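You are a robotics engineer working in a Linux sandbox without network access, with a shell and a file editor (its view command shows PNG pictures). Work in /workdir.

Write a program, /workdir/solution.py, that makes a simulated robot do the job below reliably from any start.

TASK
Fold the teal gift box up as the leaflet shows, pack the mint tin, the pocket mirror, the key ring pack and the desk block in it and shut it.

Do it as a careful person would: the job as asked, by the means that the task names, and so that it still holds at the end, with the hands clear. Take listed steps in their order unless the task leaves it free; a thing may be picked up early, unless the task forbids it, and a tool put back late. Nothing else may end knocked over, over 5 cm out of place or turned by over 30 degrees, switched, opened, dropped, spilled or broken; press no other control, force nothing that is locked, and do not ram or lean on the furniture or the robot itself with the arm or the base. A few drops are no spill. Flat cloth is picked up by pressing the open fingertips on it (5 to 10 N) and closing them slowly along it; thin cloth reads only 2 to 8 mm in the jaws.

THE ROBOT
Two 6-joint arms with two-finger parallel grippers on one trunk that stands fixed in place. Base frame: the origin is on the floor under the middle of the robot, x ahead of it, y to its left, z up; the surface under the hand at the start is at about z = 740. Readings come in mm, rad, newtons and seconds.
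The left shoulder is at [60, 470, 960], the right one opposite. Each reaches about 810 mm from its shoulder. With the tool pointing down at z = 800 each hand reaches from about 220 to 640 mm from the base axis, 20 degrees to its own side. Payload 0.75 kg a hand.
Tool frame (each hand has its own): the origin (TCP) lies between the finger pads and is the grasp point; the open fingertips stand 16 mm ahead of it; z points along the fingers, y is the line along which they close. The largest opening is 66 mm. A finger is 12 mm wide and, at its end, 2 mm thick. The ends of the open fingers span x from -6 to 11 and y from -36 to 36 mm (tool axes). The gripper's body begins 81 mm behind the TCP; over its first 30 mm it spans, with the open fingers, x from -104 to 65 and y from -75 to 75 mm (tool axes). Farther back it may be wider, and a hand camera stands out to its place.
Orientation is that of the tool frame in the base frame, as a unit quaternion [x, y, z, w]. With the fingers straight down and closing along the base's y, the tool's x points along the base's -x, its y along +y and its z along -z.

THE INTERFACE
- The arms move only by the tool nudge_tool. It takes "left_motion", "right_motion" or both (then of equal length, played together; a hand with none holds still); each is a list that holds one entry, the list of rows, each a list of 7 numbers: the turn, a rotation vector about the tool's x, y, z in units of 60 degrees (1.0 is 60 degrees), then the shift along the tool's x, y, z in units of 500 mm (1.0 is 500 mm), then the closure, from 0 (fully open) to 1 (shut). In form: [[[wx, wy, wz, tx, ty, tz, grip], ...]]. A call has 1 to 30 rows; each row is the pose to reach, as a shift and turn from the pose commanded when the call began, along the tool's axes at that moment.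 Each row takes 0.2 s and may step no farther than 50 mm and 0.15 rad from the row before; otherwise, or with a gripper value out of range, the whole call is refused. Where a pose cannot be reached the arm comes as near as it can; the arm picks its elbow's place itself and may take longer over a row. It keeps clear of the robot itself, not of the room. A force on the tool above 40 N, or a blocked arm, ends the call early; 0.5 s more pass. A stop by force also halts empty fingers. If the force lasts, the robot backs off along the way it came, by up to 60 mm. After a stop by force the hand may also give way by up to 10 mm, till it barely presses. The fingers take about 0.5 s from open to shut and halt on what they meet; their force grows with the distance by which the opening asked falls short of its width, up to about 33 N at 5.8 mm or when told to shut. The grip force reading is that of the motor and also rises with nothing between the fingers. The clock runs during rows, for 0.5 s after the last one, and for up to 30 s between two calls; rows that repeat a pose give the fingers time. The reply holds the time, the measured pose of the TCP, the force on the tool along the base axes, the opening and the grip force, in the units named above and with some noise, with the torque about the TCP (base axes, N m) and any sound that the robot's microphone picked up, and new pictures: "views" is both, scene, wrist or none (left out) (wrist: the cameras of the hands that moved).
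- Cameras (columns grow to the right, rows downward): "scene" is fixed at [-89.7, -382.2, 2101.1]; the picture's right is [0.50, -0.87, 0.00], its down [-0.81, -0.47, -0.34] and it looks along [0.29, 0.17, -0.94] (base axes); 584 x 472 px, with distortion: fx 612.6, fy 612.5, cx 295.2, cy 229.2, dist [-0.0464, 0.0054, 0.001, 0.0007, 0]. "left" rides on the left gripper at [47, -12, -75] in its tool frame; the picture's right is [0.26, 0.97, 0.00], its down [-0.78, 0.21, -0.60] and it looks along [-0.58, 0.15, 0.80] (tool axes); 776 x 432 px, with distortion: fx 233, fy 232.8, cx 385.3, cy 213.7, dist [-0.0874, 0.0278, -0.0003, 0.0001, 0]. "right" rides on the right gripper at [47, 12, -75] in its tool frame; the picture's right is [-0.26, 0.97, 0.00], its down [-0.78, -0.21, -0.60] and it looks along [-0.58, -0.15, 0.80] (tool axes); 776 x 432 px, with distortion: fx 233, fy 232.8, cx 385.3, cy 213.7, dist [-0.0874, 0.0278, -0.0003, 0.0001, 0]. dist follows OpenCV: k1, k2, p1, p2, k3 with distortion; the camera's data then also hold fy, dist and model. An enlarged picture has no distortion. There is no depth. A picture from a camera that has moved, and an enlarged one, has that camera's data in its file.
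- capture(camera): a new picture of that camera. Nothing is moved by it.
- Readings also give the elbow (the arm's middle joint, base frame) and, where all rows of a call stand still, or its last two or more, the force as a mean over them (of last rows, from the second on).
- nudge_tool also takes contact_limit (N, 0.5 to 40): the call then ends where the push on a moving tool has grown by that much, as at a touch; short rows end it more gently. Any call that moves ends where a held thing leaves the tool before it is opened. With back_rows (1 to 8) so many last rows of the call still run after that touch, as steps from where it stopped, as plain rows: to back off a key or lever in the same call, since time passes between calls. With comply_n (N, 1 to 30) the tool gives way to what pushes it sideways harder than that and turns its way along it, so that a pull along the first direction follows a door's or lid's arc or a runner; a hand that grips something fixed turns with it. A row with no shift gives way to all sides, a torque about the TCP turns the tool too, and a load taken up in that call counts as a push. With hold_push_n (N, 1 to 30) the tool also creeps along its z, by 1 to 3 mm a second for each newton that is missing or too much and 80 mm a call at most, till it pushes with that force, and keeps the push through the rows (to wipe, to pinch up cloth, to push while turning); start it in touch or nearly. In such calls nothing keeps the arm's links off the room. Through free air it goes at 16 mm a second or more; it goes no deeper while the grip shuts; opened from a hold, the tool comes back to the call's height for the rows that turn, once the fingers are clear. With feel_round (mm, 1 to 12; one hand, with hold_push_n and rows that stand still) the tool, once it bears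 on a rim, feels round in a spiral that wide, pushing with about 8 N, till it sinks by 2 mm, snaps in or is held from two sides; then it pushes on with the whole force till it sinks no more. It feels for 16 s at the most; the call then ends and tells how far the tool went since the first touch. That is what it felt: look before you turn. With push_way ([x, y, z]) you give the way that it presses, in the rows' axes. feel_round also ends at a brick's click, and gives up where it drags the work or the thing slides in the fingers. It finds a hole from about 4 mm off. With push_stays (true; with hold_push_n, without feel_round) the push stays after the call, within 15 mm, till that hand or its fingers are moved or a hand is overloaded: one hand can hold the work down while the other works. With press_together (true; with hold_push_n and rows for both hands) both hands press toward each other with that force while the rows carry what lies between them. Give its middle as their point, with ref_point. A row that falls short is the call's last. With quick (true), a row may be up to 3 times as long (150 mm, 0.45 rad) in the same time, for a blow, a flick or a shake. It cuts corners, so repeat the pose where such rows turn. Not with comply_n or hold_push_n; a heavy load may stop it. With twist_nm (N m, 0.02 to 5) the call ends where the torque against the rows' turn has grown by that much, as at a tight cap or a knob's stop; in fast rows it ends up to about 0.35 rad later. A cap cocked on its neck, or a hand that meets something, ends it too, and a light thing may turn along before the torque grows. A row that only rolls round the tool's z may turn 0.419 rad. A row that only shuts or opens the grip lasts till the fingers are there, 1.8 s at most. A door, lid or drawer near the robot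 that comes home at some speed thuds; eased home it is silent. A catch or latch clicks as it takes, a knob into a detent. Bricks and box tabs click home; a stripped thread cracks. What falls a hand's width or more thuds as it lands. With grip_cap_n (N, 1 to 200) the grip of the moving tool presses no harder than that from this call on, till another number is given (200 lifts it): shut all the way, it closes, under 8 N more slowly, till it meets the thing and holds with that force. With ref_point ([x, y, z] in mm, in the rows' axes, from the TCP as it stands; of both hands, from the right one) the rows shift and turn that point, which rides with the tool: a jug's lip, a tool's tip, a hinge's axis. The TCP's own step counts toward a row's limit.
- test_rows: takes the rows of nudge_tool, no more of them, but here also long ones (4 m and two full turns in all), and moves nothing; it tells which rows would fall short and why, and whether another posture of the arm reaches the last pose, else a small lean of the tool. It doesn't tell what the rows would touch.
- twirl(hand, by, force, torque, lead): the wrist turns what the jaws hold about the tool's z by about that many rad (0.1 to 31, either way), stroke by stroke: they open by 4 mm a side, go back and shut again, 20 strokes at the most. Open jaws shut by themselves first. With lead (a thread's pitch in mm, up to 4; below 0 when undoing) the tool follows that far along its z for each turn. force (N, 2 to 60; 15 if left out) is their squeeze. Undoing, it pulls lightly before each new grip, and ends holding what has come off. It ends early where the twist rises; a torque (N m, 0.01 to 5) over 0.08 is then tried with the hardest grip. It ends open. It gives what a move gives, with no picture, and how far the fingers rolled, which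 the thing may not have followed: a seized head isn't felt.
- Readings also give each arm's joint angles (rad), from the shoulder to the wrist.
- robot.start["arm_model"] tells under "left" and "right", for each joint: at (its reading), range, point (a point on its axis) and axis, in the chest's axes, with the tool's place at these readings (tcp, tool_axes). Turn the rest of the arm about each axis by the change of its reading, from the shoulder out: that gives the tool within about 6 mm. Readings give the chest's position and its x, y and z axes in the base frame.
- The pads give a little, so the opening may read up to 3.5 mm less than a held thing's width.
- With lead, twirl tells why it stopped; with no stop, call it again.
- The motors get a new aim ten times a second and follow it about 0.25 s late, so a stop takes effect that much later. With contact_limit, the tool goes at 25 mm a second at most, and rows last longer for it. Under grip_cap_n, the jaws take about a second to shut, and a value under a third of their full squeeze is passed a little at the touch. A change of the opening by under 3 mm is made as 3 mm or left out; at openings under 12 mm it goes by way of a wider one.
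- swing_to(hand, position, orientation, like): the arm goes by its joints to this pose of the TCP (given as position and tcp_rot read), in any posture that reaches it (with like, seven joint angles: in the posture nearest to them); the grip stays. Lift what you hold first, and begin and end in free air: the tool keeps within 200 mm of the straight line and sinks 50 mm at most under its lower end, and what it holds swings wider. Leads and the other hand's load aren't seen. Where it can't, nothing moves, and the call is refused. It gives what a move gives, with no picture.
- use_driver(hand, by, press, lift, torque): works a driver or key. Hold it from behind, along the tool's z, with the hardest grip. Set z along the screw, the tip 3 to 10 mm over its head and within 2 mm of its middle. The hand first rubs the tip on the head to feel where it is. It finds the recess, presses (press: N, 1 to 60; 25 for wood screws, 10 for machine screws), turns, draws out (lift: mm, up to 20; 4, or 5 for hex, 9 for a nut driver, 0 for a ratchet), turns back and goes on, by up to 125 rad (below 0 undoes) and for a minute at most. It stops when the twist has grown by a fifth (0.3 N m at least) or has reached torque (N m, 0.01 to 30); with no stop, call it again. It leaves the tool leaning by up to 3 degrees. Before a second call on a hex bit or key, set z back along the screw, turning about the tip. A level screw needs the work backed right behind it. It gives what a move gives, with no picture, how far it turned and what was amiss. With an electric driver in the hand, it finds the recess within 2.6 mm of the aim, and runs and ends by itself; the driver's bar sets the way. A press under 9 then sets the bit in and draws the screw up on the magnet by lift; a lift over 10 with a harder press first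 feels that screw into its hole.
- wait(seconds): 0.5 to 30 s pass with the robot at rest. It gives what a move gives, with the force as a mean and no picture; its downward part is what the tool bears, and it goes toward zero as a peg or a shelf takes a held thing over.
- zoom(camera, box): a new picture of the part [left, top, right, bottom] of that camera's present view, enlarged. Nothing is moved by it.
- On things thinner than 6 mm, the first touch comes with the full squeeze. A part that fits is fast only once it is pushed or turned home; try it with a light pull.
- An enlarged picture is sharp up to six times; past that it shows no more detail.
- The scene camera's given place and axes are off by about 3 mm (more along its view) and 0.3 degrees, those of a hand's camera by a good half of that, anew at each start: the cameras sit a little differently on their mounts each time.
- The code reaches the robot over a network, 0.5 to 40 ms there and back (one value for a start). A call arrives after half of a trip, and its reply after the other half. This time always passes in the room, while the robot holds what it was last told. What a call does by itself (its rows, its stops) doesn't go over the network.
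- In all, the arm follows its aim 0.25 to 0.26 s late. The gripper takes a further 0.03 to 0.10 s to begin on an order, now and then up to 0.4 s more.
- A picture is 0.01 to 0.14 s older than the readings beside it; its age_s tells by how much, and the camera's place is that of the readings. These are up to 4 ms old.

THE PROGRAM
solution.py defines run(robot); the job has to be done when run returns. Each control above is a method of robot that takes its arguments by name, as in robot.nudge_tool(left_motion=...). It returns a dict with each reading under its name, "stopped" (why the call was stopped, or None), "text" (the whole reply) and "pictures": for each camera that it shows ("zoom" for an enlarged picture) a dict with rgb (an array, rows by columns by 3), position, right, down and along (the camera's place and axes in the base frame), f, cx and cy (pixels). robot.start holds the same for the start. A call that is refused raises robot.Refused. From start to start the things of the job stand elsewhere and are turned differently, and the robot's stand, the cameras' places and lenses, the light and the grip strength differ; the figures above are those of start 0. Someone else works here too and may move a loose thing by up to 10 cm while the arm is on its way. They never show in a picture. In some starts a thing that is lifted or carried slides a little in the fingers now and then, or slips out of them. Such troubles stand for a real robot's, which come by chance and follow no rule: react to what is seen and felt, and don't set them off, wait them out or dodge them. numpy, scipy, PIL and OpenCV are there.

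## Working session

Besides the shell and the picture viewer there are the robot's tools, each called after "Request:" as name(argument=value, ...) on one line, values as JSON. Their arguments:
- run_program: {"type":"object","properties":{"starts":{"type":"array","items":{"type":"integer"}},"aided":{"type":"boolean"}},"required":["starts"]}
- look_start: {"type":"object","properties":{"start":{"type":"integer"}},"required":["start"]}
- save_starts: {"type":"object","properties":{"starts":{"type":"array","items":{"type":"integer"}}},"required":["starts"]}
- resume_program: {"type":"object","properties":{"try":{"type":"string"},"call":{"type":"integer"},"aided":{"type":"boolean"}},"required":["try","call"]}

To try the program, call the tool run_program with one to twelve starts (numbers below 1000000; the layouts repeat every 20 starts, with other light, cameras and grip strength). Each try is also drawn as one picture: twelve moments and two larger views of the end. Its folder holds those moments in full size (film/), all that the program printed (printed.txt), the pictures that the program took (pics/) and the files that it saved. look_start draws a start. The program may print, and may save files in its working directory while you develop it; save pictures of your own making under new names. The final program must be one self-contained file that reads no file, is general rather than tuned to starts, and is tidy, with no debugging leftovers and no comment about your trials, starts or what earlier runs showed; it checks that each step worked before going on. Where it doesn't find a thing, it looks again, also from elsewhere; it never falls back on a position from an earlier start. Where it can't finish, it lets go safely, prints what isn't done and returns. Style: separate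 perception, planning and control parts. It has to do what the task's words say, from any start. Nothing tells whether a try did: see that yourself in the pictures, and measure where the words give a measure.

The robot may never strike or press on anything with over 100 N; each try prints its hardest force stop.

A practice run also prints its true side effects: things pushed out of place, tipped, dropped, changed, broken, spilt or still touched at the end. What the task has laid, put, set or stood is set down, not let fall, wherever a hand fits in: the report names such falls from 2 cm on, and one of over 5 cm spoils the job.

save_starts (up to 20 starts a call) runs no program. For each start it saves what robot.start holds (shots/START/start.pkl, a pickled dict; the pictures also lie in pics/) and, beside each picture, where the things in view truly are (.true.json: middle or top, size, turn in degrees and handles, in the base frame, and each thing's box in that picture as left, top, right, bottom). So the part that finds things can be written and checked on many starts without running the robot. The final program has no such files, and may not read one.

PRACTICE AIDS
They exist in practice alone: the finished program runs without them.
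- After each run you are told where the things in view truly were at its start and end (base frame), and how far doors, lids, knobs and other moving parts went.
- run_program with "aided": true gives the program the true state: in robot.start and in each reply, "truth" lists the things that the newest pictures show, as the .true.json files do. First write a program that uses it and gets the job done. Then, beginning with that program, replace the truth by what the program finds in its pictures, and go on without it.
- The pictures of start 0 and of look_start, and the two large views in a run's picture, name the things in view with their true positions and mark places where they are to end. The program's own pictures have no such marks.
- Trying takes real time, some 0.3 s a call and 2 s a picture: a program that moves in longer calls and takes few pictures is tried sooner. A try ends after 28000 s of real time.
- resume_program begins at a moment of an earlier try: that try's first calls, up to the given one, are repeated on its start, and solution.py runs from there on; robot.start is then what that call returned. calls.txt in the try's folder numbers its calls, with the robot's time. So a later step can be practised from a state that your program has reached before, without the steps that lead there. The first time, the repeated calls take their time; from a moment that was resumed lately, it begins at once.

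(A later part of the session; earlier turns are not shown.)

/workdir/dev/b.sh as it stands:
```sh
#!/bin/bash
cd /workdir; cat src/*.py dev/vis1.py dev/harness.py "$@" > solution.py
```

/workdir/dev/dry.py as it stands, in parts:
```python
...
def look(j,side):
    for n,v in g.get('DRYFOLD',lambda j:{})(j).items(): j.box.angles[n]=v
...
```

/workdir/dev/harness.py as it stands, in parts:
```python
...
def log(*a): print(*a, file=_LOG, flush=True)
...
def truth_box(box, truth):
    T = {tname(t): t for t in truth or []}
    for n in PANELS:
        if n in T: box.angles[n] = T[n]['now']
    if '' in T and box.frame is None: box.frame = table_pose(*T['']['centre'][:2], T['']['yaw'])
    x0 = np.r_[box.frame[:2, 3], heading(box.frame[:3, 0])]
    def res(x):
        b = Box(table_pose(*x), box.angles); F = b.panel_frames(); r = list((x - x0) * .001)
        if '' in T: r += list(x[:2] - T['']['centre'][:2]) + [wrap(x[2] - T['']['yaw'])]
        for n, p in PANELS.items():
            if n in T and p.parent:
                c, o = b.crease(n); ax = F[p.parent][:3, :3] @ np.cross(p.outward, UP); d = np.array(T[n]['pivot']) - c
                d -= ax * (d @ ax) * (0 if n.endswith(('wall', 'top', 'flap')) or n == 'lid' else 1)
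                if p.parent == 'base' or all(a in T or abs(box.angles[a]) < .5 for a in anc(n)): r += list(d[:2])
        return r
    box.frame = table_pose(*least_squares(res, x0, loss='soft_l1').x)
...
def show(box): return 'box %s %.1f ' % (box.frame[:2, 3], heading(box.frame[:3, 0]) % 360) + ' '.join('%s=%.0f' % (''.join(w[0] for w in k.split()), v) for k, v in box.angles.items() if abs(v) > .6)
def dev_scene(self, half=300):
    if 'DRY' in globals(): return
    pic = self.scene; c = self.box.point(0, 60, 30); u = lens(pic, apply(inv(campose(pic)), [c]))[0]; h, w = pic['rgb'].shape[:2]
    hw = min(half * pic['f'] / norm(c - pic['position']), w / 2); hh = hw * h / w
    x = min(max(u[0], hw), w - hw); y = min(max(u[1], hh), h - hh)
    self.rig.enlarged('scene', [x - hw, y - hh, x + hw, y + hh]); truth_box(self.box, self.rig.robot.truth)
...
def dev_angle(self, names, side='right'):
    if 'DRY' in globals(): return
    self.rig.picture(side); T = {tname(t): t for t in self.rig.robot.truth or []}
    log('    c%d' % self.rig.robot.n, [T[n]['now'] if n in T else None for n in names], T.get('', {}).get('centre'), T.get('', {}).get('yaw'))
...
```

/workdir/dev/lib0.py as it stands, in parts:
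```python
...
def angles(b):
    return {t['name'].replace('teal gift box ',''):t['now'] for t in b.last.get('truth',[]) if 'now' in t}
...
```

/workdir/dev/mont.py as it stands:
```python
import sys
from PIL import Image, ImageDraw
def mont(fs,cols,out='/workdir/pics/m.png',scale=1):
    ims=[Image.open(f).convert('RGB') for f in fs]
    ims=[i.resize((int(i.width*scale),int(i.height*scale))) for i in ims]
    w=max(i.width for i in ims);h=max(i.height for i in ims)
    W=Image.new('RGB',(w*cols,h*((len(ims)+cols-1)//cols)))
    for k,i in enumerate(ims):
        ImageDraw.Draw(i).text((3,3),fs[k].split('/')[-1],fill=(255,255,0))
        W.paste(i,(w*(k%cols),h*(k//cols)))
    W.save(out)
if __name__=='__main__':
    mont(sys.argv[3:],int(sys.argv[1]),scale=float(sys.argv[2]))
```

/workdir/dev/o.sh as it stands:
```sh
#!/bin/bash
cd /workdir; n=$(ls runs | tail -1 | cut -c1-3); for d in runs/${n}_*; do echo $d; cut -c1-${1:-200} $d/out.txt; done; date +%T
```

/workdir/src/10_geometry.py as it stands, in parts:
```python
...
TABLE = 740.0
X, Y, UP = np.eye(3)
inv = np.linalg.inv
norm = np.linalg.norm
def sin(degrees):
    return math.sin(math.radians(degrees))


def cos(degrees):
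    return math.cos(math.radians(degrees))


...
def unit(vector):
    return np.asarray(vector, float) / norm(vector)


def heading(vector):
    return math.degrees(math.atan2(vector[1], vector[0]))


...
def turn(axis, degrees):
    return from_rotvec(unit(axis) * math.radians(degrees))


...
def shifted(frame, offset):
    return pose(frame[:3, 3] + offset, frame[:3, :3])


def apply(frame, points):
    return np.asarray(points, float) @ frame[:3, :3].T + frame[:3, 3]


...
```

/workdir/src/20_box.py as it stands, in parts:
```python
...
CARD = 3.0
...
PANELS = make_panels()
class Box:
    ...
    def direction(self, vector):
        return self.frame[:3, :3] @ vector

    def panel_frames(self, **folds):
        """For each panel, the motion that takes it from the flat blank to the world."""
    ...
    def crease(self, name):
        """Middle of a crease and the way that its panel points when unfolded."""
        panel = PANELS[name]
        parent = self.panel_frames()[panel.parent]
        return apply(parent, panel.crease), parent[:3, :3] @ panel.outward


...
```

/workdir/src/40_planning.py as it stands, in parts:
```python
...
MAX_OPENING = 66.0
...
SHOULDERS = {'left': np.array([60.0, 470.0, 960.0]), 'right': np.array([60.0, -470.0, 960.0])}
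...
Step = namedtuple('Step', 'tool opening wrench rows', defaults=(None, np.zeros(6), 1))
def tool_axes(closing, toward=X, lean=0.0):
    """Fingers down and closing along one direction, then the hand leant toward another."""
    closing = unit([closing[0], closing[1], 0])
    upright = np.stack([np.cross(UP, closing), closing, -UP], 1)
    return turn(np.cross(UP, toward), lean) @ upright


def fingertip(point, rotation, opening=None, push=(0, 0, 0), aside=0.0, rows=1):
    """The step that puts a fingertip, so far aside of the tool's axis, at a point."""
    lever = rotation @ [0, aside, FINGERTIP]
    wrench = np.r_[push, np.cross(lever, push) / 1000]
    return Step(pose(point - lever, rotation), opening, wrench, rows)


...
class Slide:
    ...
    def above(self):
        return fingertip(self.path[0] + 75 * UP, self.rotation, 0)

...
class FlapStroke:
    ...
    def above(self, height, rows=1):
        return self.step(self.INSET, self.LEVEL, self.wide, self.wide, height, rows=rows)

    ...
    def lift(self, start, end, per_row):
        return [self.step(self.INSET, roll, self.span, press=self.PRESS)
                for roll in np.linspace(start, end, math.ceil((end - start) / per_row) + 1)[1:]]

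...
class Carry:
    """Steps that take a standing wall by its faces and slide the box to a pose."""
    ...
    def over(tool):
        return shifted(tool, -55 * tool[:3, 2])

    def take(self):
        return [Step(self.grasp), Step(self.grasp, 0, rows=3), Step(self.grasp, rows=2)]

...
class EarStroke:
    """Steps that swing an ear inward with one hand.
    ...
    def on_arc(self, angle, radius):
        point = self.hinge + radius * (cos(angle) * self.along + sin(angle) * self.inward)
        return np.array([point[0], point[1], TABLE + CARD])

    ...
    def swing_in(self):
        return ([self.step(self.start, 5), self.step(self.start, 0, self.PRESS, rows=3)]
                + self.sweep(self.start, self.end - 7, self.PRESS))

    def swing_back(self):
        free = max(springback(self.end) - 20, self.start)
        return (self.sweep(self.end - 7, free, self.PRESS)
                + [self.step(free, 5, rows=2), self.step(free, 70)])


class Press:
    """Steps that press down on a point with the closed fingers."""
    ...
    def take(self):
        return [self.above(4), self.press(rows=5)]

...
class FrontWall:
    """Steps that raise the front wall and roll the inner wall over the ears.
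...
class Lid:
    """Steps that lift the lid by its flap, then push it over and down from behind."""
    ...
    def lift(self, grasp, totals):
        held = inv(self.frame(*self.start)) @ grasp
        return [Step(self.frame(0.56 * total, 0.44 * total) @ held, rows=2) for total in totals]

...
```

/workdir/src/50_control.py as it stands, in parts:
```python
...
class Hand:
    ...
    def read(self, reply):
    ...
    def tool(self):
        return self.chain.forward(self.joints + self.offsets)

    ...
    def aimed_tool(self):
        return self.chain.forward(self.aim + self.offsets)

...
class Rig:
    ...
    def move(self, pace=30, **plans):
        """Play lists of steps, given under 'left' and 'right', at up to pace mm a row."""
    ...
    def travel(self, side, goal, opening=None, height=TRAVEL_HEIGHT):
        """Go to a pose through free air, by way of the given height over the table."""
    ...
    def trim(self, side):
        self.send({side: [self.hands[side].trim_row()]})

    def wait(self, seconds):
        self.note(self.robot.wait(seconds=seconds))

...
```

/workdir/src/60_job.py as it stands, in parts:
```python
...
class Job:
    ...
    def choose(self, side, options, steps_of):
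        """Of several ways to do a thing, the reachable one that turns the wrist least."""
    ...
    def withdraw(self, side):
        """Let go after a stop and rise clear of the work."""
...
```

View /workdir/pics/m.png

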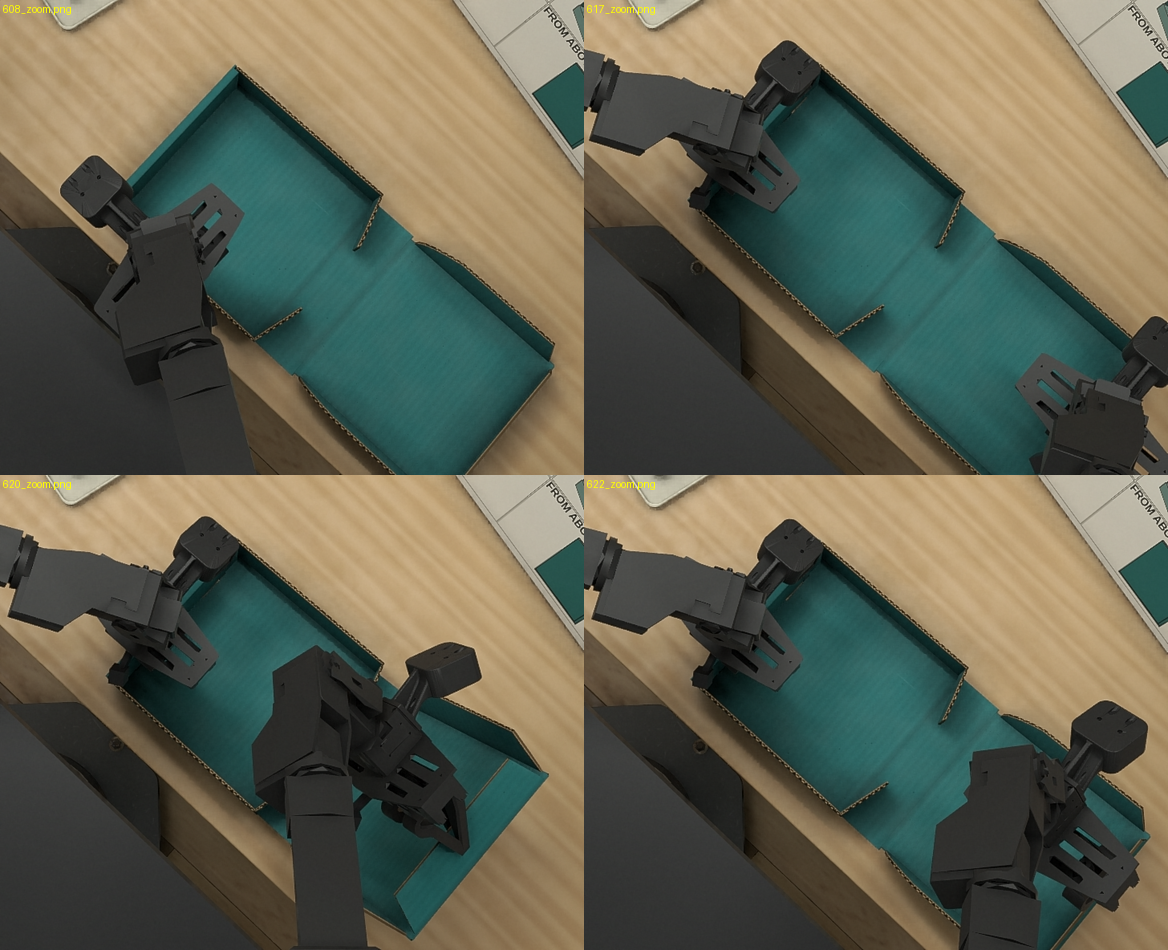

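```bash
cd /workdir
cat > dev/s2.py <<'E'
class Ear2(EarStroke):
    def __init__(self, box, name, sign, end, lean0, lean):
        EarStroke.__init__(self, box, name, sign)
        self.start = box.angles[name] - 22
        self.end, self.lean, self.lean0 = end, lean, lean0
        self.radius = min(31.5 / sin((self.end + 4 - self.start) / 2), 42)
        self.pin = self.on_arc(self.end + 4, self.radius + 3)
    def step(self, angle, height=0.0, press=0.0, rows=1):
        share = (angle - self.start) / (self.end - self.start)
        outer = self.on_arc(angle, self.radius + 6 * share - 3)
        outward, width = unit(outer - self.pin), min(norm(outer - self.pin), MAX_OPENING)
        away = unit(((outer + self.pin) / 2 - self.hinge) * [1, 1, 0])
        lean = self.lean0 + (self.lean - self.lean0) * min(1.2 * share, 1)
        rotation = turn(np.cross(UP, away), lean) @ tool_axes(self.sign * outward, -outward, 3)
        return fingertip(self.pin + (height + 6 * sin(lean)) * UP, rotation, width, -press * UP, -self.sign * (width / 2 + 1), rows)
def ear(self, name, *P):
    hand = self.hands['right']
    sign = self.choose('right', (1, -1), lambda sign: Ear2(self.box, name, sign, *P).swing_in())
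    stroke = Ear2(self.box, name, sign, *P)
    self.rig.travel('right', stroke.step(stroke.start, 75).tool, MAX_OPENING, height=90)
    self.look('right')
    stroke = Ear2(self.box, name, sign, *P)
    e = stroke.step(stroke.end).tool
    log(name, P, 'sign', sign, 'D405 z', round(apply(e, [-104, 0, -81])[2] - TABLE), 'cam z', round(apply(e, [65, 0, -81])[2] - TABLE))
    try:
        self.rig.move(right=[stroke.step(stroke.start, 65)] * 2)
        self.rig.move(right=stroke.swing_in(), grip_cap_n=15)
        self.rig.wait(4)
        log('  w', hand.width, 'S', hand.squeeze, 'F', hand.force, hand.tool[:3, 3] - hand.aimed_tool[:3, 3])
        self.dev_angle([name, PANELS[name].parent])
        self.rig.move(right=stroke.swing_back())
    except Stopped as reason:
        log('  stopped', reason); self.withdraw('right')
    self.look('right')
def st_try(j):
    ear(j, 'right front ear', 148, 10, 28)
    ear(j, 'left front ear', 153, 14, 33)
    ear(j, 'left back ear', 148, 10, 28)
    ear(j, 'right back ear', 153, 14, 33)
STAGES = [('ears', None), ('try', st_try)]
E
dev/b.sh dev/s2.py; python3 dev/dry.py runs/039_start10/ck_ears.pkl; cat /tmp/dry/out.txt; grep -n "ear" runs/039_start10/out.txt | cut -c1-150 | head -40
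```

```text
ack ear (148, 10, 28) sign -1 D405 z 140 cam z 61
  w 8.386962267601609 S 0.0 F [ 4.1  1.3 -1.2] [0. 0. 0.]
right back ear (153, 14, 33) sign -1 D405 z 31 cam z 123
  w 8.234319002546496 S 0.0 F [ 4.1  1.3 -1.2] [0. 0. 0.]
box [ 376.6 -184.9] 179.2 rs=92 ls=92 rfe=92 lfe=92 rbe=92 lbe=92
end wall 1

dry ok
resumed /workdir/runs/039_start10/ck_ears.pkl
right front ear (148, 10, 28) sign 1 D405 z 43 cam z 122
  w 8.594061326766566 S 0.0 F [ 4.1  1.3 -1.2] [0. 0. 0.]
left front ear (153, 14, 33) sign 1 D405 z 144 cam z 52
  w 8.053039440973867 S 0.0 F [ 4.1  1.3 -1.2] [0. 0. 0.]
left back ear (148, 10, 28) sign -1 D405 z 140 cam z 61
  w 8.386962267601609 S 0.0 F [ 4.1  1.3 -1.2] [0. 0. 0.]
right back ear (153, 14, 33) sign -1 D405 z 31 cam z 123
  w 8.234319002546496 S 0.0 F [ 4.1  1.3 -1.2] [0. 0. 0.]
box [ 376.6 -184.9] 179.2 rs=92 ls=92 rfe=92 lfe=92 rbe=92 lbe=92
end wall 1
1:resumed /workdir/runs/033_start10/ck_near.pkl
23:  ear right front ear 104 w 6.6 S 0.3 F [ 0.5  1.  23.4]
26:  ear right front ear 139 w 8.7 S 0.0 F [ 1.4  3.6 18.9]
30:  ear left front ear 104 w 6.6 S 0.1 F [ 6.7  7.7 16.9]
33:  ear left front ear 139 w 6.3 S 0.1 F [-2.9  1.2 18.8]
37:  ear left back ear 104 w 6.0 S 0.1 F [-4.1 -3.5 22.2]
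40:  ear left back ear 139 w 6.9 S 0.1 F [-7.7 -7.8 23. ]
43:  ear left back ear 139 w 7.2 S 0.0 F [-7.9 -6.2 22.5]
47:  ear right back ear 104 w 7.2 S 0.1 F [-5.1 -5.8 24.2]
50:  ear right back ear 139 w 6.3 S 0.0 F [-1.8 -4.6 19.2]
54:CKPT ears call 240 t 495.4 wall 595
```

Request:
resume_program(try="039_start10", call=240, aided=true)

```text
start 10: the program ran to its end; ended at 555 s after 33 calls; force stops 0; side effects: none; picture: runs/047_start10/film.png
truly, at the start (base frame, mm): teal gift box middle [406.0, -191.0, 741.0], turned 162.0 degrees; mint tin middle [429.0, 176.0, 752.0], turned -10.0 degrees; teal gift box inside top [405.0, -192.0, 743.0], turned 162.0 degrees; pocket mirror middle [531.0, 258.0, 752.0], turned 7.0 degrees; key ring pack middle [451.0, 276.0, 752.0], turned -16.0 degrees; desk block middle [507.0, 157.0, 752.0], turned -17.0 degrees; teal gift box right side middle [290.0, -153.0, 741.0], turned to 0.0 degrees (shut 90.0, open 0.0); teal gift box right front ear middle [329.0, -32.0, 741.0], turned to -0.0 degrees (shut 90.0, open 0.0); teal gift box front wall middle [445.0, -70.0, 741.0], turned to -0.0 degrees (shut 90.0, open 0.0); teal gift box wall top middle [454.0, -43.0, 741.0], turned to -0.0 degrees (shut 90.0, open 0.0); order tray middle [480.0, 217.0, 744.0], turned -13.0 degrees; teal gift box inner wall middle [462.0, -17.0, 741.0], turned to 0.0 degrees (shut 90.0, open 0.0); teal gift box right back ear middle [251.0, -273.0, 741.0], turned to 0.0 degrees (shut 90.0, open 0.0); teal gift box back wall middle [366.0, -311.0, 741.0], turned to -0.0 degrees (shut 90.0, open 0.0); white printed t-shirt middle [536.0, 465.0, 764.0], its own corners (two of the hem, then the upper outer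 ends) [[529.0, 495.0, 741.0], [517.0, 473.0, 741.0], [560.0, 416.0, 741.0], [456.0, 481.0, 747.0]], the middle of its top edge [597.0, 466.0, 750.0], 23% lying open; teal gift box left side middle [521.0, -228.0, 741.0], turned to 0.0 degrees (shut 90.0, open 0.0)
truly, at the end (base frame, mm): teal gift box middle [379.0, -184.0, 742.0], turned 179.0 degrees; mint tin middle [429.0, 176.0, 752.0], turned -10.0 degrees; teal gift box inside top [379.0, -186.0, 743.0], turned 179.0 degrees; pocket mirror middle [531.0, 258.0, 752.0], turned 7.0 degrees; key ring pack middle [451.0, 276.0, 752.0], turned -16.0 degrees; desk block middle [507.0, 157.0, 752.0], turned -17.0 degrees; teal gift box right back ear middle [306.0, -283.0, 769.0], turned to 85.6 degrees (shut 90.0, open 0.0); teal gift box right side middle [280.0, -182.0, 767.0], turned to 84.2 degrees (shut 90.0, open 0.0); teal gift box back wall middle [377.0, -311.0, 742.0], turned to 0.0 degrees (shut 90.0, open 0.0); teal gift box left back ear middle [447.0, -289.0, 767.0], turned to 79.2 degrees (shut 90.0, open 0.0); teal gift box right front ear middle [311.0, -83.0, 769.0], turned to 86.6 degrees (shut 90.0, open 0.0); teal gift box left side middle [476.0, -186.0, 767.0], turned to 88.2 degrees (shut 90.0, open 0.0); teal gift box right lid wing middle [263.0, -434.0, 742.0], turned to 0.0 degrees (shut 90.0, open 0.0); teal gift box lid middle [374.0, -433.0, 741.0], turned to -0.0 degrees (shut 90.0, open 0.0); teal gift box left front ear middle [449.0, -83.0, 767.0], turned to 81.8 degrees (shut 90.0, open 0.0); teal gift box front wall middle [382.0, -58.0, 742.0], turned to 0.1 degrees (shut 90.0, open 0.0)
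truly, parts that move: teal gift box right side turns from 90 (shut) to 0 (open) degrees: 0 at the start, 0 to 153.8 on the way, 84.2 at the end; teal gift box right front ear turns from 90 (shut) to 0 (open) degrees: -0 at the start, -58.2 to 147.9 on the way, 86.6 at the end; teal gift box front wall turns from 90 (shut) to 0 (open) degrees: -0 at the start, -0 to 0.3 on the way, 0.1 at the end; teal gift box wall top turns from 90 (shut) to 0 (open) degrees: -0 at the start, -0.1 to -0 on the way, -0 at the end; teal gift box inner wall turns from 90 (shut) to 0 (open) degrees: 0 at the start, 0 to 0 on the way, 0 at the end; teal gift box right back ear turns from 90 (shut) to 0 (open) degrees: 0 at the start, -58.1 to 148.5 on the way, 85.6 at the end; teal gift box back wall turns from 90 (shut) to 0 (open) degrees: -0 at the start, -0.1 to 0.1 on the way, 0 at the end; teal gift box left side turns from 90 (shut) to 0 (open) degrees: 0 at the start, 0 to 154.5 on the way, 88.2 at the end
```

```bash
cd /workdir; dev/o.sh; sed -n 22,54p runs/039_start10/out.txt | cut -c1-130
```

```text
runs/047_start10
resumed /workdir/runs/039_start10/ck_ears.pkl
t498 c242 box [ 376.6 -185. ] 179.2 rs=86 ls=89 rfe=80 lfe=72 rbe=76 lbe=73
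right front ear (148, 10, 28) sign 1 D405 z 43 cam z 122
  w 7.2 S 0.0 F [ 1.5  2.4 19.5] [-1.3 -2.1 -1.4]
    c246 [147.9, 86.2] [376.0, -185.0, 741.0] 179.0
t510 c248 box [ 374.1 -187.3] 179.6 rs=86 ls=89 rfe=87 lfe=72 rbe=75 lbe=73
t513 c250 box [ 374.1 -187.3] 179.6 rs=86 ls=89 rfe=87 lfe=72 rbe=75 lbe=73
left front ear (153, 14, 33) sign 1 D405 z 144 cam z 52
  w 6.9 S 0.2 F [-7.4 -3.6 19.8] [-5.2  4.3  2.3]
    c254 [141.0, 88.9] [376.0, -186.0, 741.0] 180.0
t525 c256 box [ 377.2 -189. ] 179.4 rs=86 ls=88 rfe=87 lfe=82 rbe=75 lbe=73
t527 c258 box [ 377.1 -188.9] 179.4 rs=86 ls=88 rfe=87 lfe=82 rbe=75 lbe=73
left back ear (148, 10, 28) sign -1 D405 z 140 cam z 61
  w 7.5 S 0.1 F [-3.9 -4.3 19.7] [-0.5 -1.8  1.7]
    c262 [135.6, 88.4] [383.0, -186.0, 741.0] 179.0
t540 c264 box [ 380.5 -186.2] 179.0 rs=86 ls=88 rfe=87 lfe=82 rbe=75 lbe=79
t542 c266 box [ 380.5 -186.2] 178.9 rs=86 ls=88 rfe=87 lfe=82 rbe=75 lbe=79
right back ear (153, 14, 33) sign -1 D405 z 31 cam z 123
  w 8.1 S 0.0 F [-0.5 -2.5 19.7] [ 0.5 -3.1 -1.6]
    c270 [148.5, 85.0] [381.0, -187.0, 741.0] 179.0
t555 c272 box [ 379.1 -184.2] 178.9 rs=84 ls=88 rfe=87 lfe=82 rbe=86 lbe=79
box [ 379.1 -184.2] 178.9 rs=84 ls=88 rfe=87 lfe=82 rbe=86 lbe=79
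CKPT try call 273 t 554.7 wall 144
end wall 144
13:28:34
t356 c170 box [ 368.4 -191.6] 180.4 rs=89 ls=91 rfe=-34 lfe=-29 rbe=-34 lbe=-29
  ear right front ear 104 w 6.6 S 0.3 F [ 0.5  1.  23.4]
    c174 [113.4, 91.8] [368.0, -190.0, 741.0] -180.0
t370 c177 box [ 367.6 -191.4] 180.2 rs=89 ls=91 rfe=64 lfe=-29 rbe=-34 lbe=-29
  ear right front ear 139 w 8.7 S 0.0 F [ 1.4  3.6 18.9]
    c181 [139.3, 89.0] [367.0, -192.0, 741.0] -180.0
t384 c184 box [ 367.2 -192.3] 180.4 rs=87 ls=91 rfe=80 lfe=-29 rbe=-34 lbe=-29
t387 c186 box [ 367.2 -192.3] 180.4 rs=87 ls=91 rfe=80 lfe=-29 rbe=-34 lbe=-29
  ear left front ear 104 w 6.6 S 0.1 F [ 6.7  7.7 16.9]
    c190 [95.1, 91.9] [366.0, -193.0, 741.0] -179.0
t402 c193 box [ 365.6 -197.1] 180.4 rs=87 ls=92 rfe=80 lfe=54 rbe=-34 lbe=-29
  ear left front ear 139 w 6.3 S 0.1 F [-2.9  1.2 18.8]
    c197 [127.0, 91.4] [365.0, -196.0, 741.0] -179.0
t416 c200 box [ 366.7 -199.1] 180.4 rs=87 ls=90 rfe=80 lfe=72 rbe=-34 lbe=-29
t420 c202 box [ 366.6 -199. ] 180.4 rs=87 ls=90 rfe=80 lfe=72 rbe=-34 lbe=-29
  ear left back ear 104 w 6.0 S 0.1 F [-4.1 -3.5 22.2]
    c206 [96.1, 91.7] [368.0, -199.0, 741.0] -180.0
t435 c209 box [ 368.3 -197.6] 180.4 rs=87 ls=92 rfe=80 lfe=72 rbe=-34 lbe=54
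  ear left back ear 139 w 6.9 S 0.1 F [-7.7 -7.8 23. ]
    c213 [121.2, 90.7] [373.0, -194.0, 741.0] 180.0
t449 c216 box [ 372.1 -193.2] 179.5 rs=87 ls=89 rfe=80 lfe=72 rbe=-34 lbe=69
  ear left back ear 139 w 7.2 S 0.0 F [-7.9 -6.2 22.5]
    c220 [125.2, 89.1] [374.0, -192.0, 741.0] 179.0
t463 c223 box [ 375.  -190.1] 179.4 rs=87 ls=89 rfe=80 lfe=72 rbe=-34 lbe=74
t466 c225 box [ 374.9 -190.2] 179.3 rs=87 ls=89 rfe=80 lfe=72 rbe=-34 lbe=74
  ear right back ear 104 w 7.2 S 0.1 F [-5.1 -5.8 24.2]
    c229 [92.1, 89.7] [376.0, -190.0, 741.0] 180.0
t481 c232 box [ 376.1 -187.9] 179.3 rs=89 ls=89 rfe=80 lfe=72 rbe=52 lbe=73
  ear right back ear 139 w 6.3 S 0.0 F [-1.8 -4.6 19.2]
    c236 [133.0, 88.4] [378.0, -189.0, 741.0] 179.0
t495 c239 box [ 376.6 -184.9] 179.2 rs=86 ls=89 rfe=80 lfe=72 rbe=76 lbe=73
box [ 376.6 -184.9] 179.2 rs=86 ls=89 rfe=80 lfe=72 rbe=76 lbe=73
CKPT ears call 240 t 495.4 wall 595
```

```bash
cd /workdir
cat > dev/s2.py <<'E'
def rep(self, tag):
    l, r = self.hands['left'], self.hands['right']
    log('  ', tag, 'R', r.tool[:3, 3] - r.aimed_tool[:3, 3], r.force, r.width, 'L', l.tool[:3, 3] - l.aimed_tool[:3, 3], l.force, l.width)
    self.dev_scene(); log('      c%d' % self.rig.robot.n, show(self.box))
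def hold_front(box):
    point = box.point(15, -35, CARD + 2)
    toward = SHOULDERS['left'] - point
    return Press(point, tool_axes(np.cross(toward, UP), toward * [1, 1, 0], 23), 26)
class EarPush:
    RADIUS, HEIGHT, END = 44.0, 24.0, 155.0
    def __init__(self, box, name, sign):
        self.hinge, self.along = box.crease(name)
        self.inward = -box.crease(PANELS[name].parent)[1]
        behind = unit((self.along + self.inward) * [1, 1, 0])
        self.rotation = tool_axes(sign * behind, behind, 21)
        self.start = box.angles[name] - 30
    def step(self, angle, height=0.0, force=0.0, rows=1):
        point = self.hinge + self.RADIUS * (cos(angle) * self.along + sin(angle) * self.inward)
        point[2] = TABLE + self.HEIGHT + height
        return fingertip(point, self.rotation, 0, force * (cos(angle) * self.inward - sin(angle) * self.along), rows=rows)
    def push(self):
        return [self.step(self.start, rows=3)] + [self.step(angle, force=np.interp(angle, [80, self.END], [0, 3]), rows=2) for angle in np.linspace(self.start, self.END, 7)[1:]]
    def leave(self):
        return [self.step(angle, rows=2) for angle in (130, 105, 80)] + [self.step(75, 70)]
def st_bears(self):
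    rig = self.rig
    hold = hold_front(self.box)
    rig.travel('right', EarPush(self.box, 'right back ear', 1).step(45, 70).tool, 0, height=90)
    rig.travel('left', hold.above().tool, 0)
    rig.move(left=hold.take())
    for name in ('right back ear', 'left back ear'):
        sign = self.choose('right', (1, -1), lambda sign: EarPush(self.box, name, sign).push())
        plan = EarPush(self.box, name, sign)
        rig.travel('right', plan.step(plan.start, 70).tool, 0, height=90)
        self.look('right')
        plan = EarPush(self.box, name, sign)
        rig.move(right=plan.push()); rig.trim('right'); rig.wait(5)
        rep(self, name); self.dev_angle([name])
        rig.move(right=plan.leave())
        self.dev_angle([name])
def st_lift(self):
    rig = self.rig
    sign = self.choose('right', (1, -1), lambda sign: Lid(self.box, 1).lift(Carry(self.box, 'lid flap', self.box.frame, sign).grasp, (0, 20, 45)))
    flap = Carry(self.box, 'lid flap', self.box.frame, sign)
    rig.travel('right', flap.over(flap.grasp), 34, height=90)
    self.look('right')
    flap = Carry(self.box, 'lid flap', self.box.frame, sign)
    rig.move(right=flap.take(), grip_cap_n=20)
    lid = Lid(self.box, 1)
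    rig.move(right=lid.lift(flap.grasp, (3, 8, 15, 22, 30, 37, 45, 52)))
    rig.wait(5)
    rep(self, 'lifted')
    back = lid.lift(flap.grasp, (45, 37, 30, 24))
    rig.move(right=back + [Step(back[-1].tool, 40, rows=3), Step(flap.over(back[-1].tool))])
STAGES = [('place', None), ('bears', st_bears), ('lift', st_lift)]
E
dev/b.sh dev/s2.py; python3 dev/dry.py runs/046_start10/ck_place.pkl | tail -3
```

```text
end wall 0

dry ok
```

Request:
resume_program(try="046_start10", call=542, aided=true)

```text
start 10: the program ran to its end; ended at 1098 s after 31 calls; force stops 0; side effects: gift box is still touched; picture: runs/048_start10/film.png
truly, at the start (base frame, mm): teal gift box middle [406.0, -191.0, 741.0], turned 162.0 degrees; mint tin middle [429.0, 176.0, 752.0], turned -10.0 degrees; teal gift box inside top [405.0, -192.0, 743.0], turned 162.0 degrees; pocket mirror middle [531.0, 258.0, 752.0], turned 7.0 degrees; key ring pack middle [451.0, 276.0, 752.0], turned -16.0 degrees; desk block middle [507.0, 157.0, 752.0], turned -17.0 degrees; teal gift box right side middle [290.0, -153.0, 741.0], turned to 0.0 degrees (shut 90.0, open 0.0); teal gift box right front ear middle [329.0, -32.0, 741.0], turned to -0.0 degrees (shut 90.0, open 0.0); teal gift box front wall middle [445.0, -70.0, 741.0], turned to -0.0 degrees (shut 90.0, open 0.0); teal gift box wall top middle [454.0, -43.0, 741.0], turned to -0.0 degrees (shut 90.0, open 0.0); order tray middle [480.0, 217.0, 744.0], turned -13.0 degrees; teal gift box inner wall middle [462.0, -17.0, 741.0], turned to 0.0 degrees (shut 90.0, open 0.0); teal gift box right back ear middle [251.0, -273.0, 741.0], turned to 0.0 degrees (shut 90.0, open 0.0); teal gift box back wall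 middle [366.0, -311.0, 741.0], turned to -0.0 degrees (shut 90.0, open 0.0); white printed t-shirt middle [536.0, 465.0, 764.0], its own corners (two of the hem, then the upper outer ends) [[529.0, 495.0, 741.0], [517.0, 473.0, 741.0], [560.0, 416.0, 741.0], [456.0, 481.0, 747.0]], the middle of its top edge [597.0, 466.0, 750.0], 23% lying open; teal gift box left side middle [521.0, -228.0, 741.0], turned to 0.0 degrees (shut 90.0, open 0.0)
truly, at the end (base frame, mm): teal gift box middle [365.0, -141.0, 741.0], turned -180.0 degrees; mint tin middle [429.0, 176.0, 752.0], turned -10.0 degrees; pocket mirror middle [531.0, 258.0, 752.0], turned 7.0 degrees; key ring pack middle [451.0, 276.0, 752.0], turned -16.0 degrees; desk block middle [507.0, 157.0, 752.0], turned -17.0 degrees; teal gift box inner wall middle [364.0, -46.0, 768.0], turned to 95.1 degrees (shut 90.0, open 0.0); teal gift box front wall middle [364.0, -39.0, 767.0], turned to 89.5 degrees (shut 90.0, open 0.0); teal gift box wall top middle [364.0, -42.0, 792.0], turned to 84.0 degrees (shut 90.0, open 0.0); teal gift box right front ear middle [296.0, -43.0, 767.0], turned to 89.6 degrees (shut 90.0, open 0.0); teal gift box right side middle [268.0, -142.0, 767.0], turned to 89.0 degrees (shut 90.0, open 0.0); teal gift box lid flap middle [367.0, -473.0, 808.0], turned to 99.4 degrees (shut 90.0, open 0.0); teal gift box left side middle [462.0, -140.0, 767.0], turned to 89.0 degrees (shut 90.0, open 0.0); teal gift box lid middle [367.0, -387.0, 767.0], turned to 8.5 degrees (shut 90.0, open 0.0); teal gift box right back ear middle [296.0, -237.0, 767.0], turned to 94.5 degrees (shut 90.0, open 0.0); teal gift box right lid wing middle [270.0, -386.0, 787.0], turned to 77.7 degrees (shut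 90.0, open 0.0); teal gift box left lid wing middle [463.0, -385.0, 787.0], turned to 78.5 degrees (shut 90.0, open 0.0)
truly, parts that move: teal gift box right side turns from 90 (shut) to 0 (open) degrees: 0 at the start, 0 to 89 on the way, 89 at the end; teal gift box right front ear turns from 90 (shut) to 0 (open) degrees: -0 at the start, -0 to 89.6 on the way, 89.6 at the end; teal gift box front wall turns from 90 (shut) to 0 (open) degrees: -0 at the start, -0 to 89.5 on the way, 89.5 at the end; teal gift box wall top turns from 90 (shut) to 0 (open) degrees: -0 at the start, -0 to 84 on the way, 84 at the end; teal gift box inner wall turns from 90 (shut) to 0 (open) degrees: 0 at the start, 0 to 95.1 on the way, 95.1 at the end; teal gift box right back ear turns from 90 (shut) to 0 (open) degrees: 0 at the start, 0 to 165 on the way, 94.5 at the end; teal gift box back wall turns from 90 (shut) to 0 (open) degrees: -0 at the start, -0.6 to 0.1 on the way, 0.1 at the end; teal gift box left side turns from 90 (shut) to 0 (open) degrees: 0 at the start, 0 to 89 on the way, 89 at the end
```

```bash
cd /workdir; dev/o.sh
```

```text
runs/048_start10
resumed /workdir/runs/046_start10/ck_place.pkl
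t1051 c548 box [ 364.4 -141.1] 180.3 fw=90 wt=84 iw=95 lf=101 rs=89 ls=89 rfe=90 lfe=90 rbe=74 lbe=72 rlw=78 llw=78
   right back ear R [ 3.3 -2.4  0.5] [ 1.1 -7.9  2.5] 0.0 L [-2.   2.8  0.9] [-1.9  3.4 26.2] 0.0
      c552 box [ 364.4 -141.1] 180.3 fw=90 wt=84 iw=95 lf=101 rs=89 ls=89 rfe=90 lfe=90 rbe=162 lbe=72 rlw=78 llw=78
    c553 [162.0] [364.0, -141.0, 741.0] -180.0
    c555 [94.6] [364.0, -141.0, 741.0] -180.0
t1067 c557 box [ 364.5 -141.1] 180.3 fw=90 wt=84 iw=95 lf=101 rs=89 ls=89 rfe=90 lfe=90 rbe=94 lbe=72 rlw=78 llw=78
   left back ear R [-2.6  3.1 -0.2] [-0.2  0.2  1.8] 0.0 L [-1.9  2.7  0.9] [-0.7  1.  24.5] 0.0
      c561 box [ 364.5 -141.1] 180.3 fw=90 wt=84 iw=95 lf=101 rs=89 ls=89 rfe=90 lfe=90 rbe=94 lbe=161 rlw=78 llw=78
    c562 [161.4] [364.0, -141.0, 741.0] -180.0
    c564 [94.1] [364.0, -141.0, 741.0] -180.0
box [ 364.5 -141.1] 180.3 fw=90 wt=84 iw=95 lf=101 rs=89 ls=89 rfe=90 lfe=90 rbe=94 lbe=94 rlw=78 llw=78
CKPT bears call 565 t 1079.6 wall 114
t1082 c567 box [ 364.4 -140.6] 180.3 fw=90 wt=84 iw=95 lf=101 rs=89 ls=89 rfe=90 lfe=90 rbe=94 lbe=94 rlw=78 llw=78
   lifted R [-2.5  1.9 -1. ] [-3.2 -3.1  0.9] 2.1 L [-1.7  2.7  0.9] [-1.1  1.  24. ] 0.0
      c571 box [ 364.7 -140.4] 180.4 fw=90 wt=84 iw=95 l=29 lf=100 rs=89 ls=89 rfe=90 lfe=90 rbe=94 lbe=94 rlw=78 llw=78
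box [ 364.7 -140.7] 180.4 fw=90 wt=84 iw=95 l=8 lf=99 rs=89 ls=89 rfe=90 lfe=90 rbe=94 lbe=94 rlw=78 llw=78
CKPT lift call 573 t 1098.5 wall 162
end wall 162
13:34:10
```

```bash
cd /workdir; python3 dev/mont.py 2 1 $(ls runs/048_start10/pics/*zoom.png | sed -n '2p;3p;5p;6p')
```

```text
(no output)
```

View /workdir/pics/m.png

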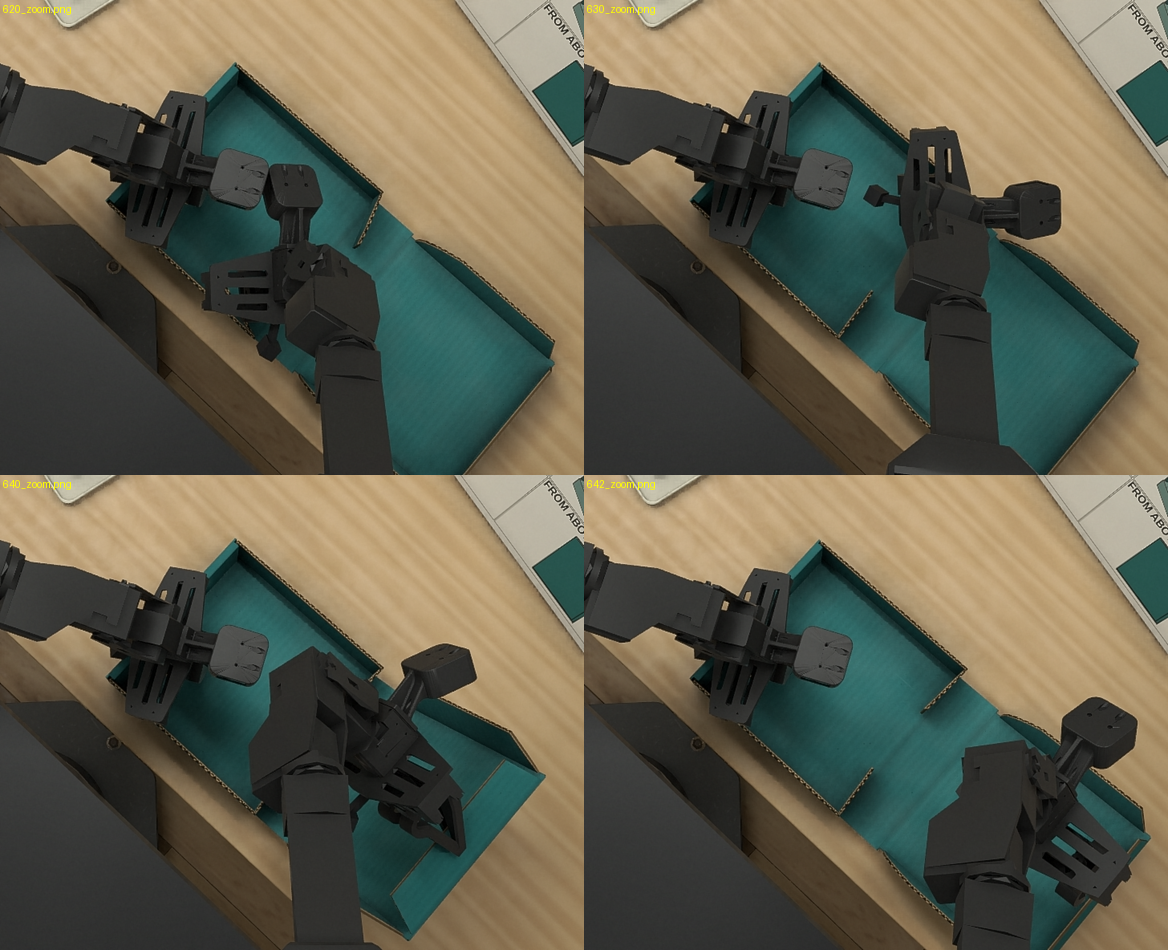

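```bash
cd /workdir; python3 - <<'E'
s=open('dev/harness.py').read()
s=s.replace("""    x0 = np.r_[box.frame[:2, 3], heading(box.frame[:3, 0])]
""","""    if 'lid' in T and 'back wall' not in T:
        d = apply(inv(box.frame), T['lid']['pivot']) - PANELS['back wall'].crease
        a = math.degrees(math.asin(np.clip(d[2] / 51.7, -1, 1))); box.angles['back wall'] = a if a < 55 else math.degrees(math.acos(np.clip(d[1] / 51.7, -1, 1)))
    x0 = np.r_[box.frame[:2, 3], heading(box.frame[:3, 0])]
""")
open('dev/harness.py','w').write(s)
s=open('dev/s2.py').read()
s=s[:s.index('STAGES')]+'''
class Lid2:
    def __init__(self, box, sign):
        self.box, self.sign = box, sign
        self.back = box.direction(Y)
        self.start = box.angles['back wall'], box.angles['lid']
    def frame(self, total):
        first = sum(self.start)
        wall = np.interp(total, [first, max(first + 10, 100), 135], [self.start[0], 60, 89])
        return self.box.panel_frames(**{'back wall': wall, 'lid': total - wall})['lid']
    def behind(self, total, along, off=0.0, force=0.0, rows=1):
        frame, panel = self.frame(total), PANELS['lid']
        lean = np.interp(total, [40, 100, 150, 180], [45, 33, 30, 20])
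        edge = apply(frame, panel.crease + panel.width * Y - CARD / 2 * UP)
        slope = max(total, 111 - lean)
        normal = cos(slope) * UP - sin(slope) * self.back
        point = edge - (panel.width - along) * (cos(slope) * self.back + sin(slope) * UP) - (off + 2) * normal
        point -= np.interp(total, [115, 140], [0, 4]) * self.back
        return fingertip(point, tool_axes(self.sign * self.back, self.back, lean), 0, force * normal, rows=rows)
    def at(self, total, off=0.0, rows=1):
        return self.behind(total, np.interp(total, [85, 115], [160, 75]), off, np.interp(total, [90, 130], [0, 3.5]), rows)
    def sweep(self, start, end):
        return [self.at(total) for total in np.linspace(start, end, math.ceil(abs(end - start) / 4) + 1)[1:]]
def st_pre(self):
    rig = self.rig
    self.dev_scene(); log(show(self.box))
    first = self.box.angles['back wall'] + self.box.angles['lid']
    sign = self.choose('right', (1, -1), lambda sign: [Lid2(self.box, sign).at(t) for t in range(int(first), 181, 15)])
    lid = Lid2(self.box, sign)
    rig.travel('right', shifted(lid.at(first, 45).tool, 70 * UP), 0, height=150)
    rig.move(right=[Step(shifted(lid.at(first).tool, 40 * lid.back)), lid.at(first, 8, rows=2)]); rig.trim('right')
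    rep(self, 'hook')
    for a, b in ((first, 50), (50, 85), (85, 115), (115, 125)):
        rig.move(right=lid.sweep(a, b)); rep(self, 'sweep %d' % b)
    rig.wait(6)
    rig.move(right=[lid.behind(t, np.interp(t, [90, 125], [160, 75]), 5) for t in (120, 113, 105, 95, 85, 75, 65)] + [lid.behind(60, 160, 30)])
    rep(self, 'back')
    rig.move(left=hold_front(self.box).leave())
def st_shut(self):
    rig = self.rig
    self.dev_scene(); log(show(self.box))
    first = self.box.angles['back wall'] + self.box.angles['lid']
    sign = self.choose('left', (1, -1), lambda sign: [FrontWall(self.box, sign).stop(0)])
    def stop(d, away=0): return FrontWall(self.box, sign).step((4 + away + d * sin(38), 40 + d * cos(38)), 38, 0)
    rig.travel('left', stop(60, 8).tool, 0)
    rig.move(left=[stop(0, 8)] * 2); rig.trim('left'); rig.move(left=[stop(0)] * 2)
    sign = self.choose('right', (1, -1), lambda sign: [Lid2(self.box, sign).at(t) for t in range(int(first), 181, 15)])
    lid = Lid2(self.box, sign)
    rig.move(right=[lid.at(first, 20)])
    for a, b in ((first, 115), (115, 132), (132, 145), (145, 160), (160, 172)):
        rig.move(right=lid.sweep(a, b)); rep(self, 'sweep %d' % b)
    rig.move(right=[lid.behind(172, 110, 0, 3, rows=3), lid.behind(175, 150, 0, 3, rows=3)]); rep(self, 'slide')
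    for f in (8, 18, 28):
        rig.move(right=[lid.behind(180, 160, 0, f, rows=4)] * 2); rep(self, 'press %d' % f)
    rig.wait(5)
    rig.move(right=[lid.behind(180, 160, 3, 0, rows=4), lid.behind(180, 160, 20, 0, rows=4)]); rep(self, 'off')
    rig.move(right=[lid.behind(180, 160, 80, 0, rows=4)]); rig.wait(5); rep(self, 'off')
STAGES = [('lift', None), ('pre', st_pre), ('shut', st_shut)]
'''
open('dev/s2.py','w').write(s)
E
dev/b.sh dev/s2.py; python3 dev/dry.py runs/048_start10/ck_lift.pkl | tail -3
```

```text
end wall 1

dry ok
```

Request:
resume_program(try="048_start10", call=573, aided=true)

```text
start 10: the program ran to its end; ended at 1143 s after 31 calls; force stops 1, the hardest at 43 N; side effects: gift box front is still touched; gift box lid is still touched; picture: runs/049_start10/film.png
truly, at the start (base frame, mm): teal gift box middle [406.0, -191.0, 741.0], turned 162.0 degrees; mint tin middle [429.0, 176.0, 752.0], turned -10.0 degrees; teal gift box inside top [405.0, -192.0, 743.0], turned 162.0 degrees; pocket mirror middle [531.0, 258.0, 752.0], turned 7.0 degrees; key ring pack middle [451.0, 276.0, 752.0], turned -16.0 degrees; desk block middle [507.0, 157.0, 752.0], turned -17.0 degrees; teal gift box right side middle [290.0, -153.0, 741.0], turned to 0.0 degrees (shut 90.0, open 0.0); teal gift box right front ear middle [329.0, -32.0, 741.0], turned to -0.0 degrees (shut 90.0, open 0.0); teal gift box front wall middle [445.0, -70.0, 741.0], turned to -0.0 degrees (shut 90.0, open 0.0); teal gift box wall top middle [454.0, -43.0, 741.0], turned to -0.0 degrees (shut 90.0, open 0.0); order tray middle [480.0, 217.0, 744.0], turned -13.0 degrees; teal gift box inner wall middle [462.0, -17.0, 741.0], turned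 to 0.0 degrees (shut 90.0, open 0.0); teal gift box right back ear middle [251.0, -273.0, 741.0], turned to 0.0 degrees (shut 90.0, open 0.0); teal gift box back wall middle [366.0, -311.0, 741.0], turned to -0.0 degrees (shut 90.0, open 0.0); white printed t-shirt middle [536.0, 465.0, 764.0], its own corners (two of the hem, then the upper outer ends) [[529.0, 495.0, 741.0], [517.0, 473.0, 741.0], [560.0, 416.0, 741.0], [456.0, 481.0, 747.0]], the middle of its top edge [597.0, 466.0, 750.0], 23% lying open; teal gift box left side middle [521.0, -228.0, 741.0], turned to 0.0 degrees (shut 90.0, open 0.0)
truly, at the end (base frame, mm): teal gift box middle [392.0, -123.0, 741.0], turned -176.0 degrees; mint tin middle [429.0, 176.0, 752.0], turned -10.0 degrees; pocket mirror middle [531.0, 258.0, 752.0], turned 7.0 degrees; key ring pack middle [451.0, 276.0, 752.0], turned -16.0 degrees; desk block middle [507.0, 157.0, 752.0], turned -17.0 degrees; teal gift box wall top middle [385.0, -26.0, 792.0], turned to 83.9 degrees (shut 90.0, open 0.0); teal gift box front wall middle [385.0, -22.0, 767.0], turned to 90.2 degrees (shut 90.0, open 0.0); teal gift box inner wall middle [386.0, -29.0, 768.0], turned to 95.2 degrees (shut 90.0, open 0.0); teal gift box lid middle [394.0, -160.0, 864.0], turned to 40.0 degrees (shut 90.0, open 0.0); teal gift box right front ear middle [318.0, -30.0, 767.0], turned to 90.3 degrees (shut 90.0, open 0.0); teal gift box back wall middle [398.0, -224.0, 767.0], turned to 91.2 degrees (shut 90.0, open 0.0); teal gift box right lid wing middle [297.0, -150.0, 854.0], turned to 76.6 degrees (shut 90.0, open 0.0); teal gift box left lid wing middle [489.0, -137.0, 854.0], turned to 77.5 degrees (shut 90.0, open 0.0); teal gift box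 right back ear middle [327.0, -217.0, 767.0], turned to 109.2 degrees (shut 90.0, open 0.0); teal gift box lid flap middle [389.0, -84.0, 921.0], turned to 99.4 degrees (shut 90.0, open 0.0); teal gift box right side middle [295.0, -130.0, 767.0], turned to 88.8 degrees (shut 90.0, open 0.0)
truly, parts that move: teal gift box right side turns from 90 (shut) to 0 (open) degrees: 0 at the start, 0 to 89 on the way, 88.8 at the end; teal gift box right front ear turns from 90 (shut) to 0 (open) degrees: -0 at the start, -0 to 90.4 on the way, 90.3 at the end; teal gift box front wall turns from 90 (shut) to 0 (open) degrees: -0 at the start, -0 to 90.5 on the way, 90.2 at the end; teal gift box wall top turns from 90 (shut) to 0 (open) degrees: -0 at the start, -0 to 84 on the way, 83.9 at the end; teal gift box inner wall turns from 90 (shut) to 0 (open) degrees: 0 at the start, 0 to 95.2 on the way, 95.2 at the end; teal gift box right back ear turns from 90 (shut) to 0 (open) degrees: 0 at the start, 0 to 165 on the way, 109.2 at the end; teal gift box back wall turns from 90 (shut) to 0 (open) degrees: -0 at the start, -0.1 to 91.2 on the way, 91.2 at the end; teal gift box left side turns from 90 (shut) to 0 (open) degrees: 0 at the start, 0 to 89 on the way, 89 at the end
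```

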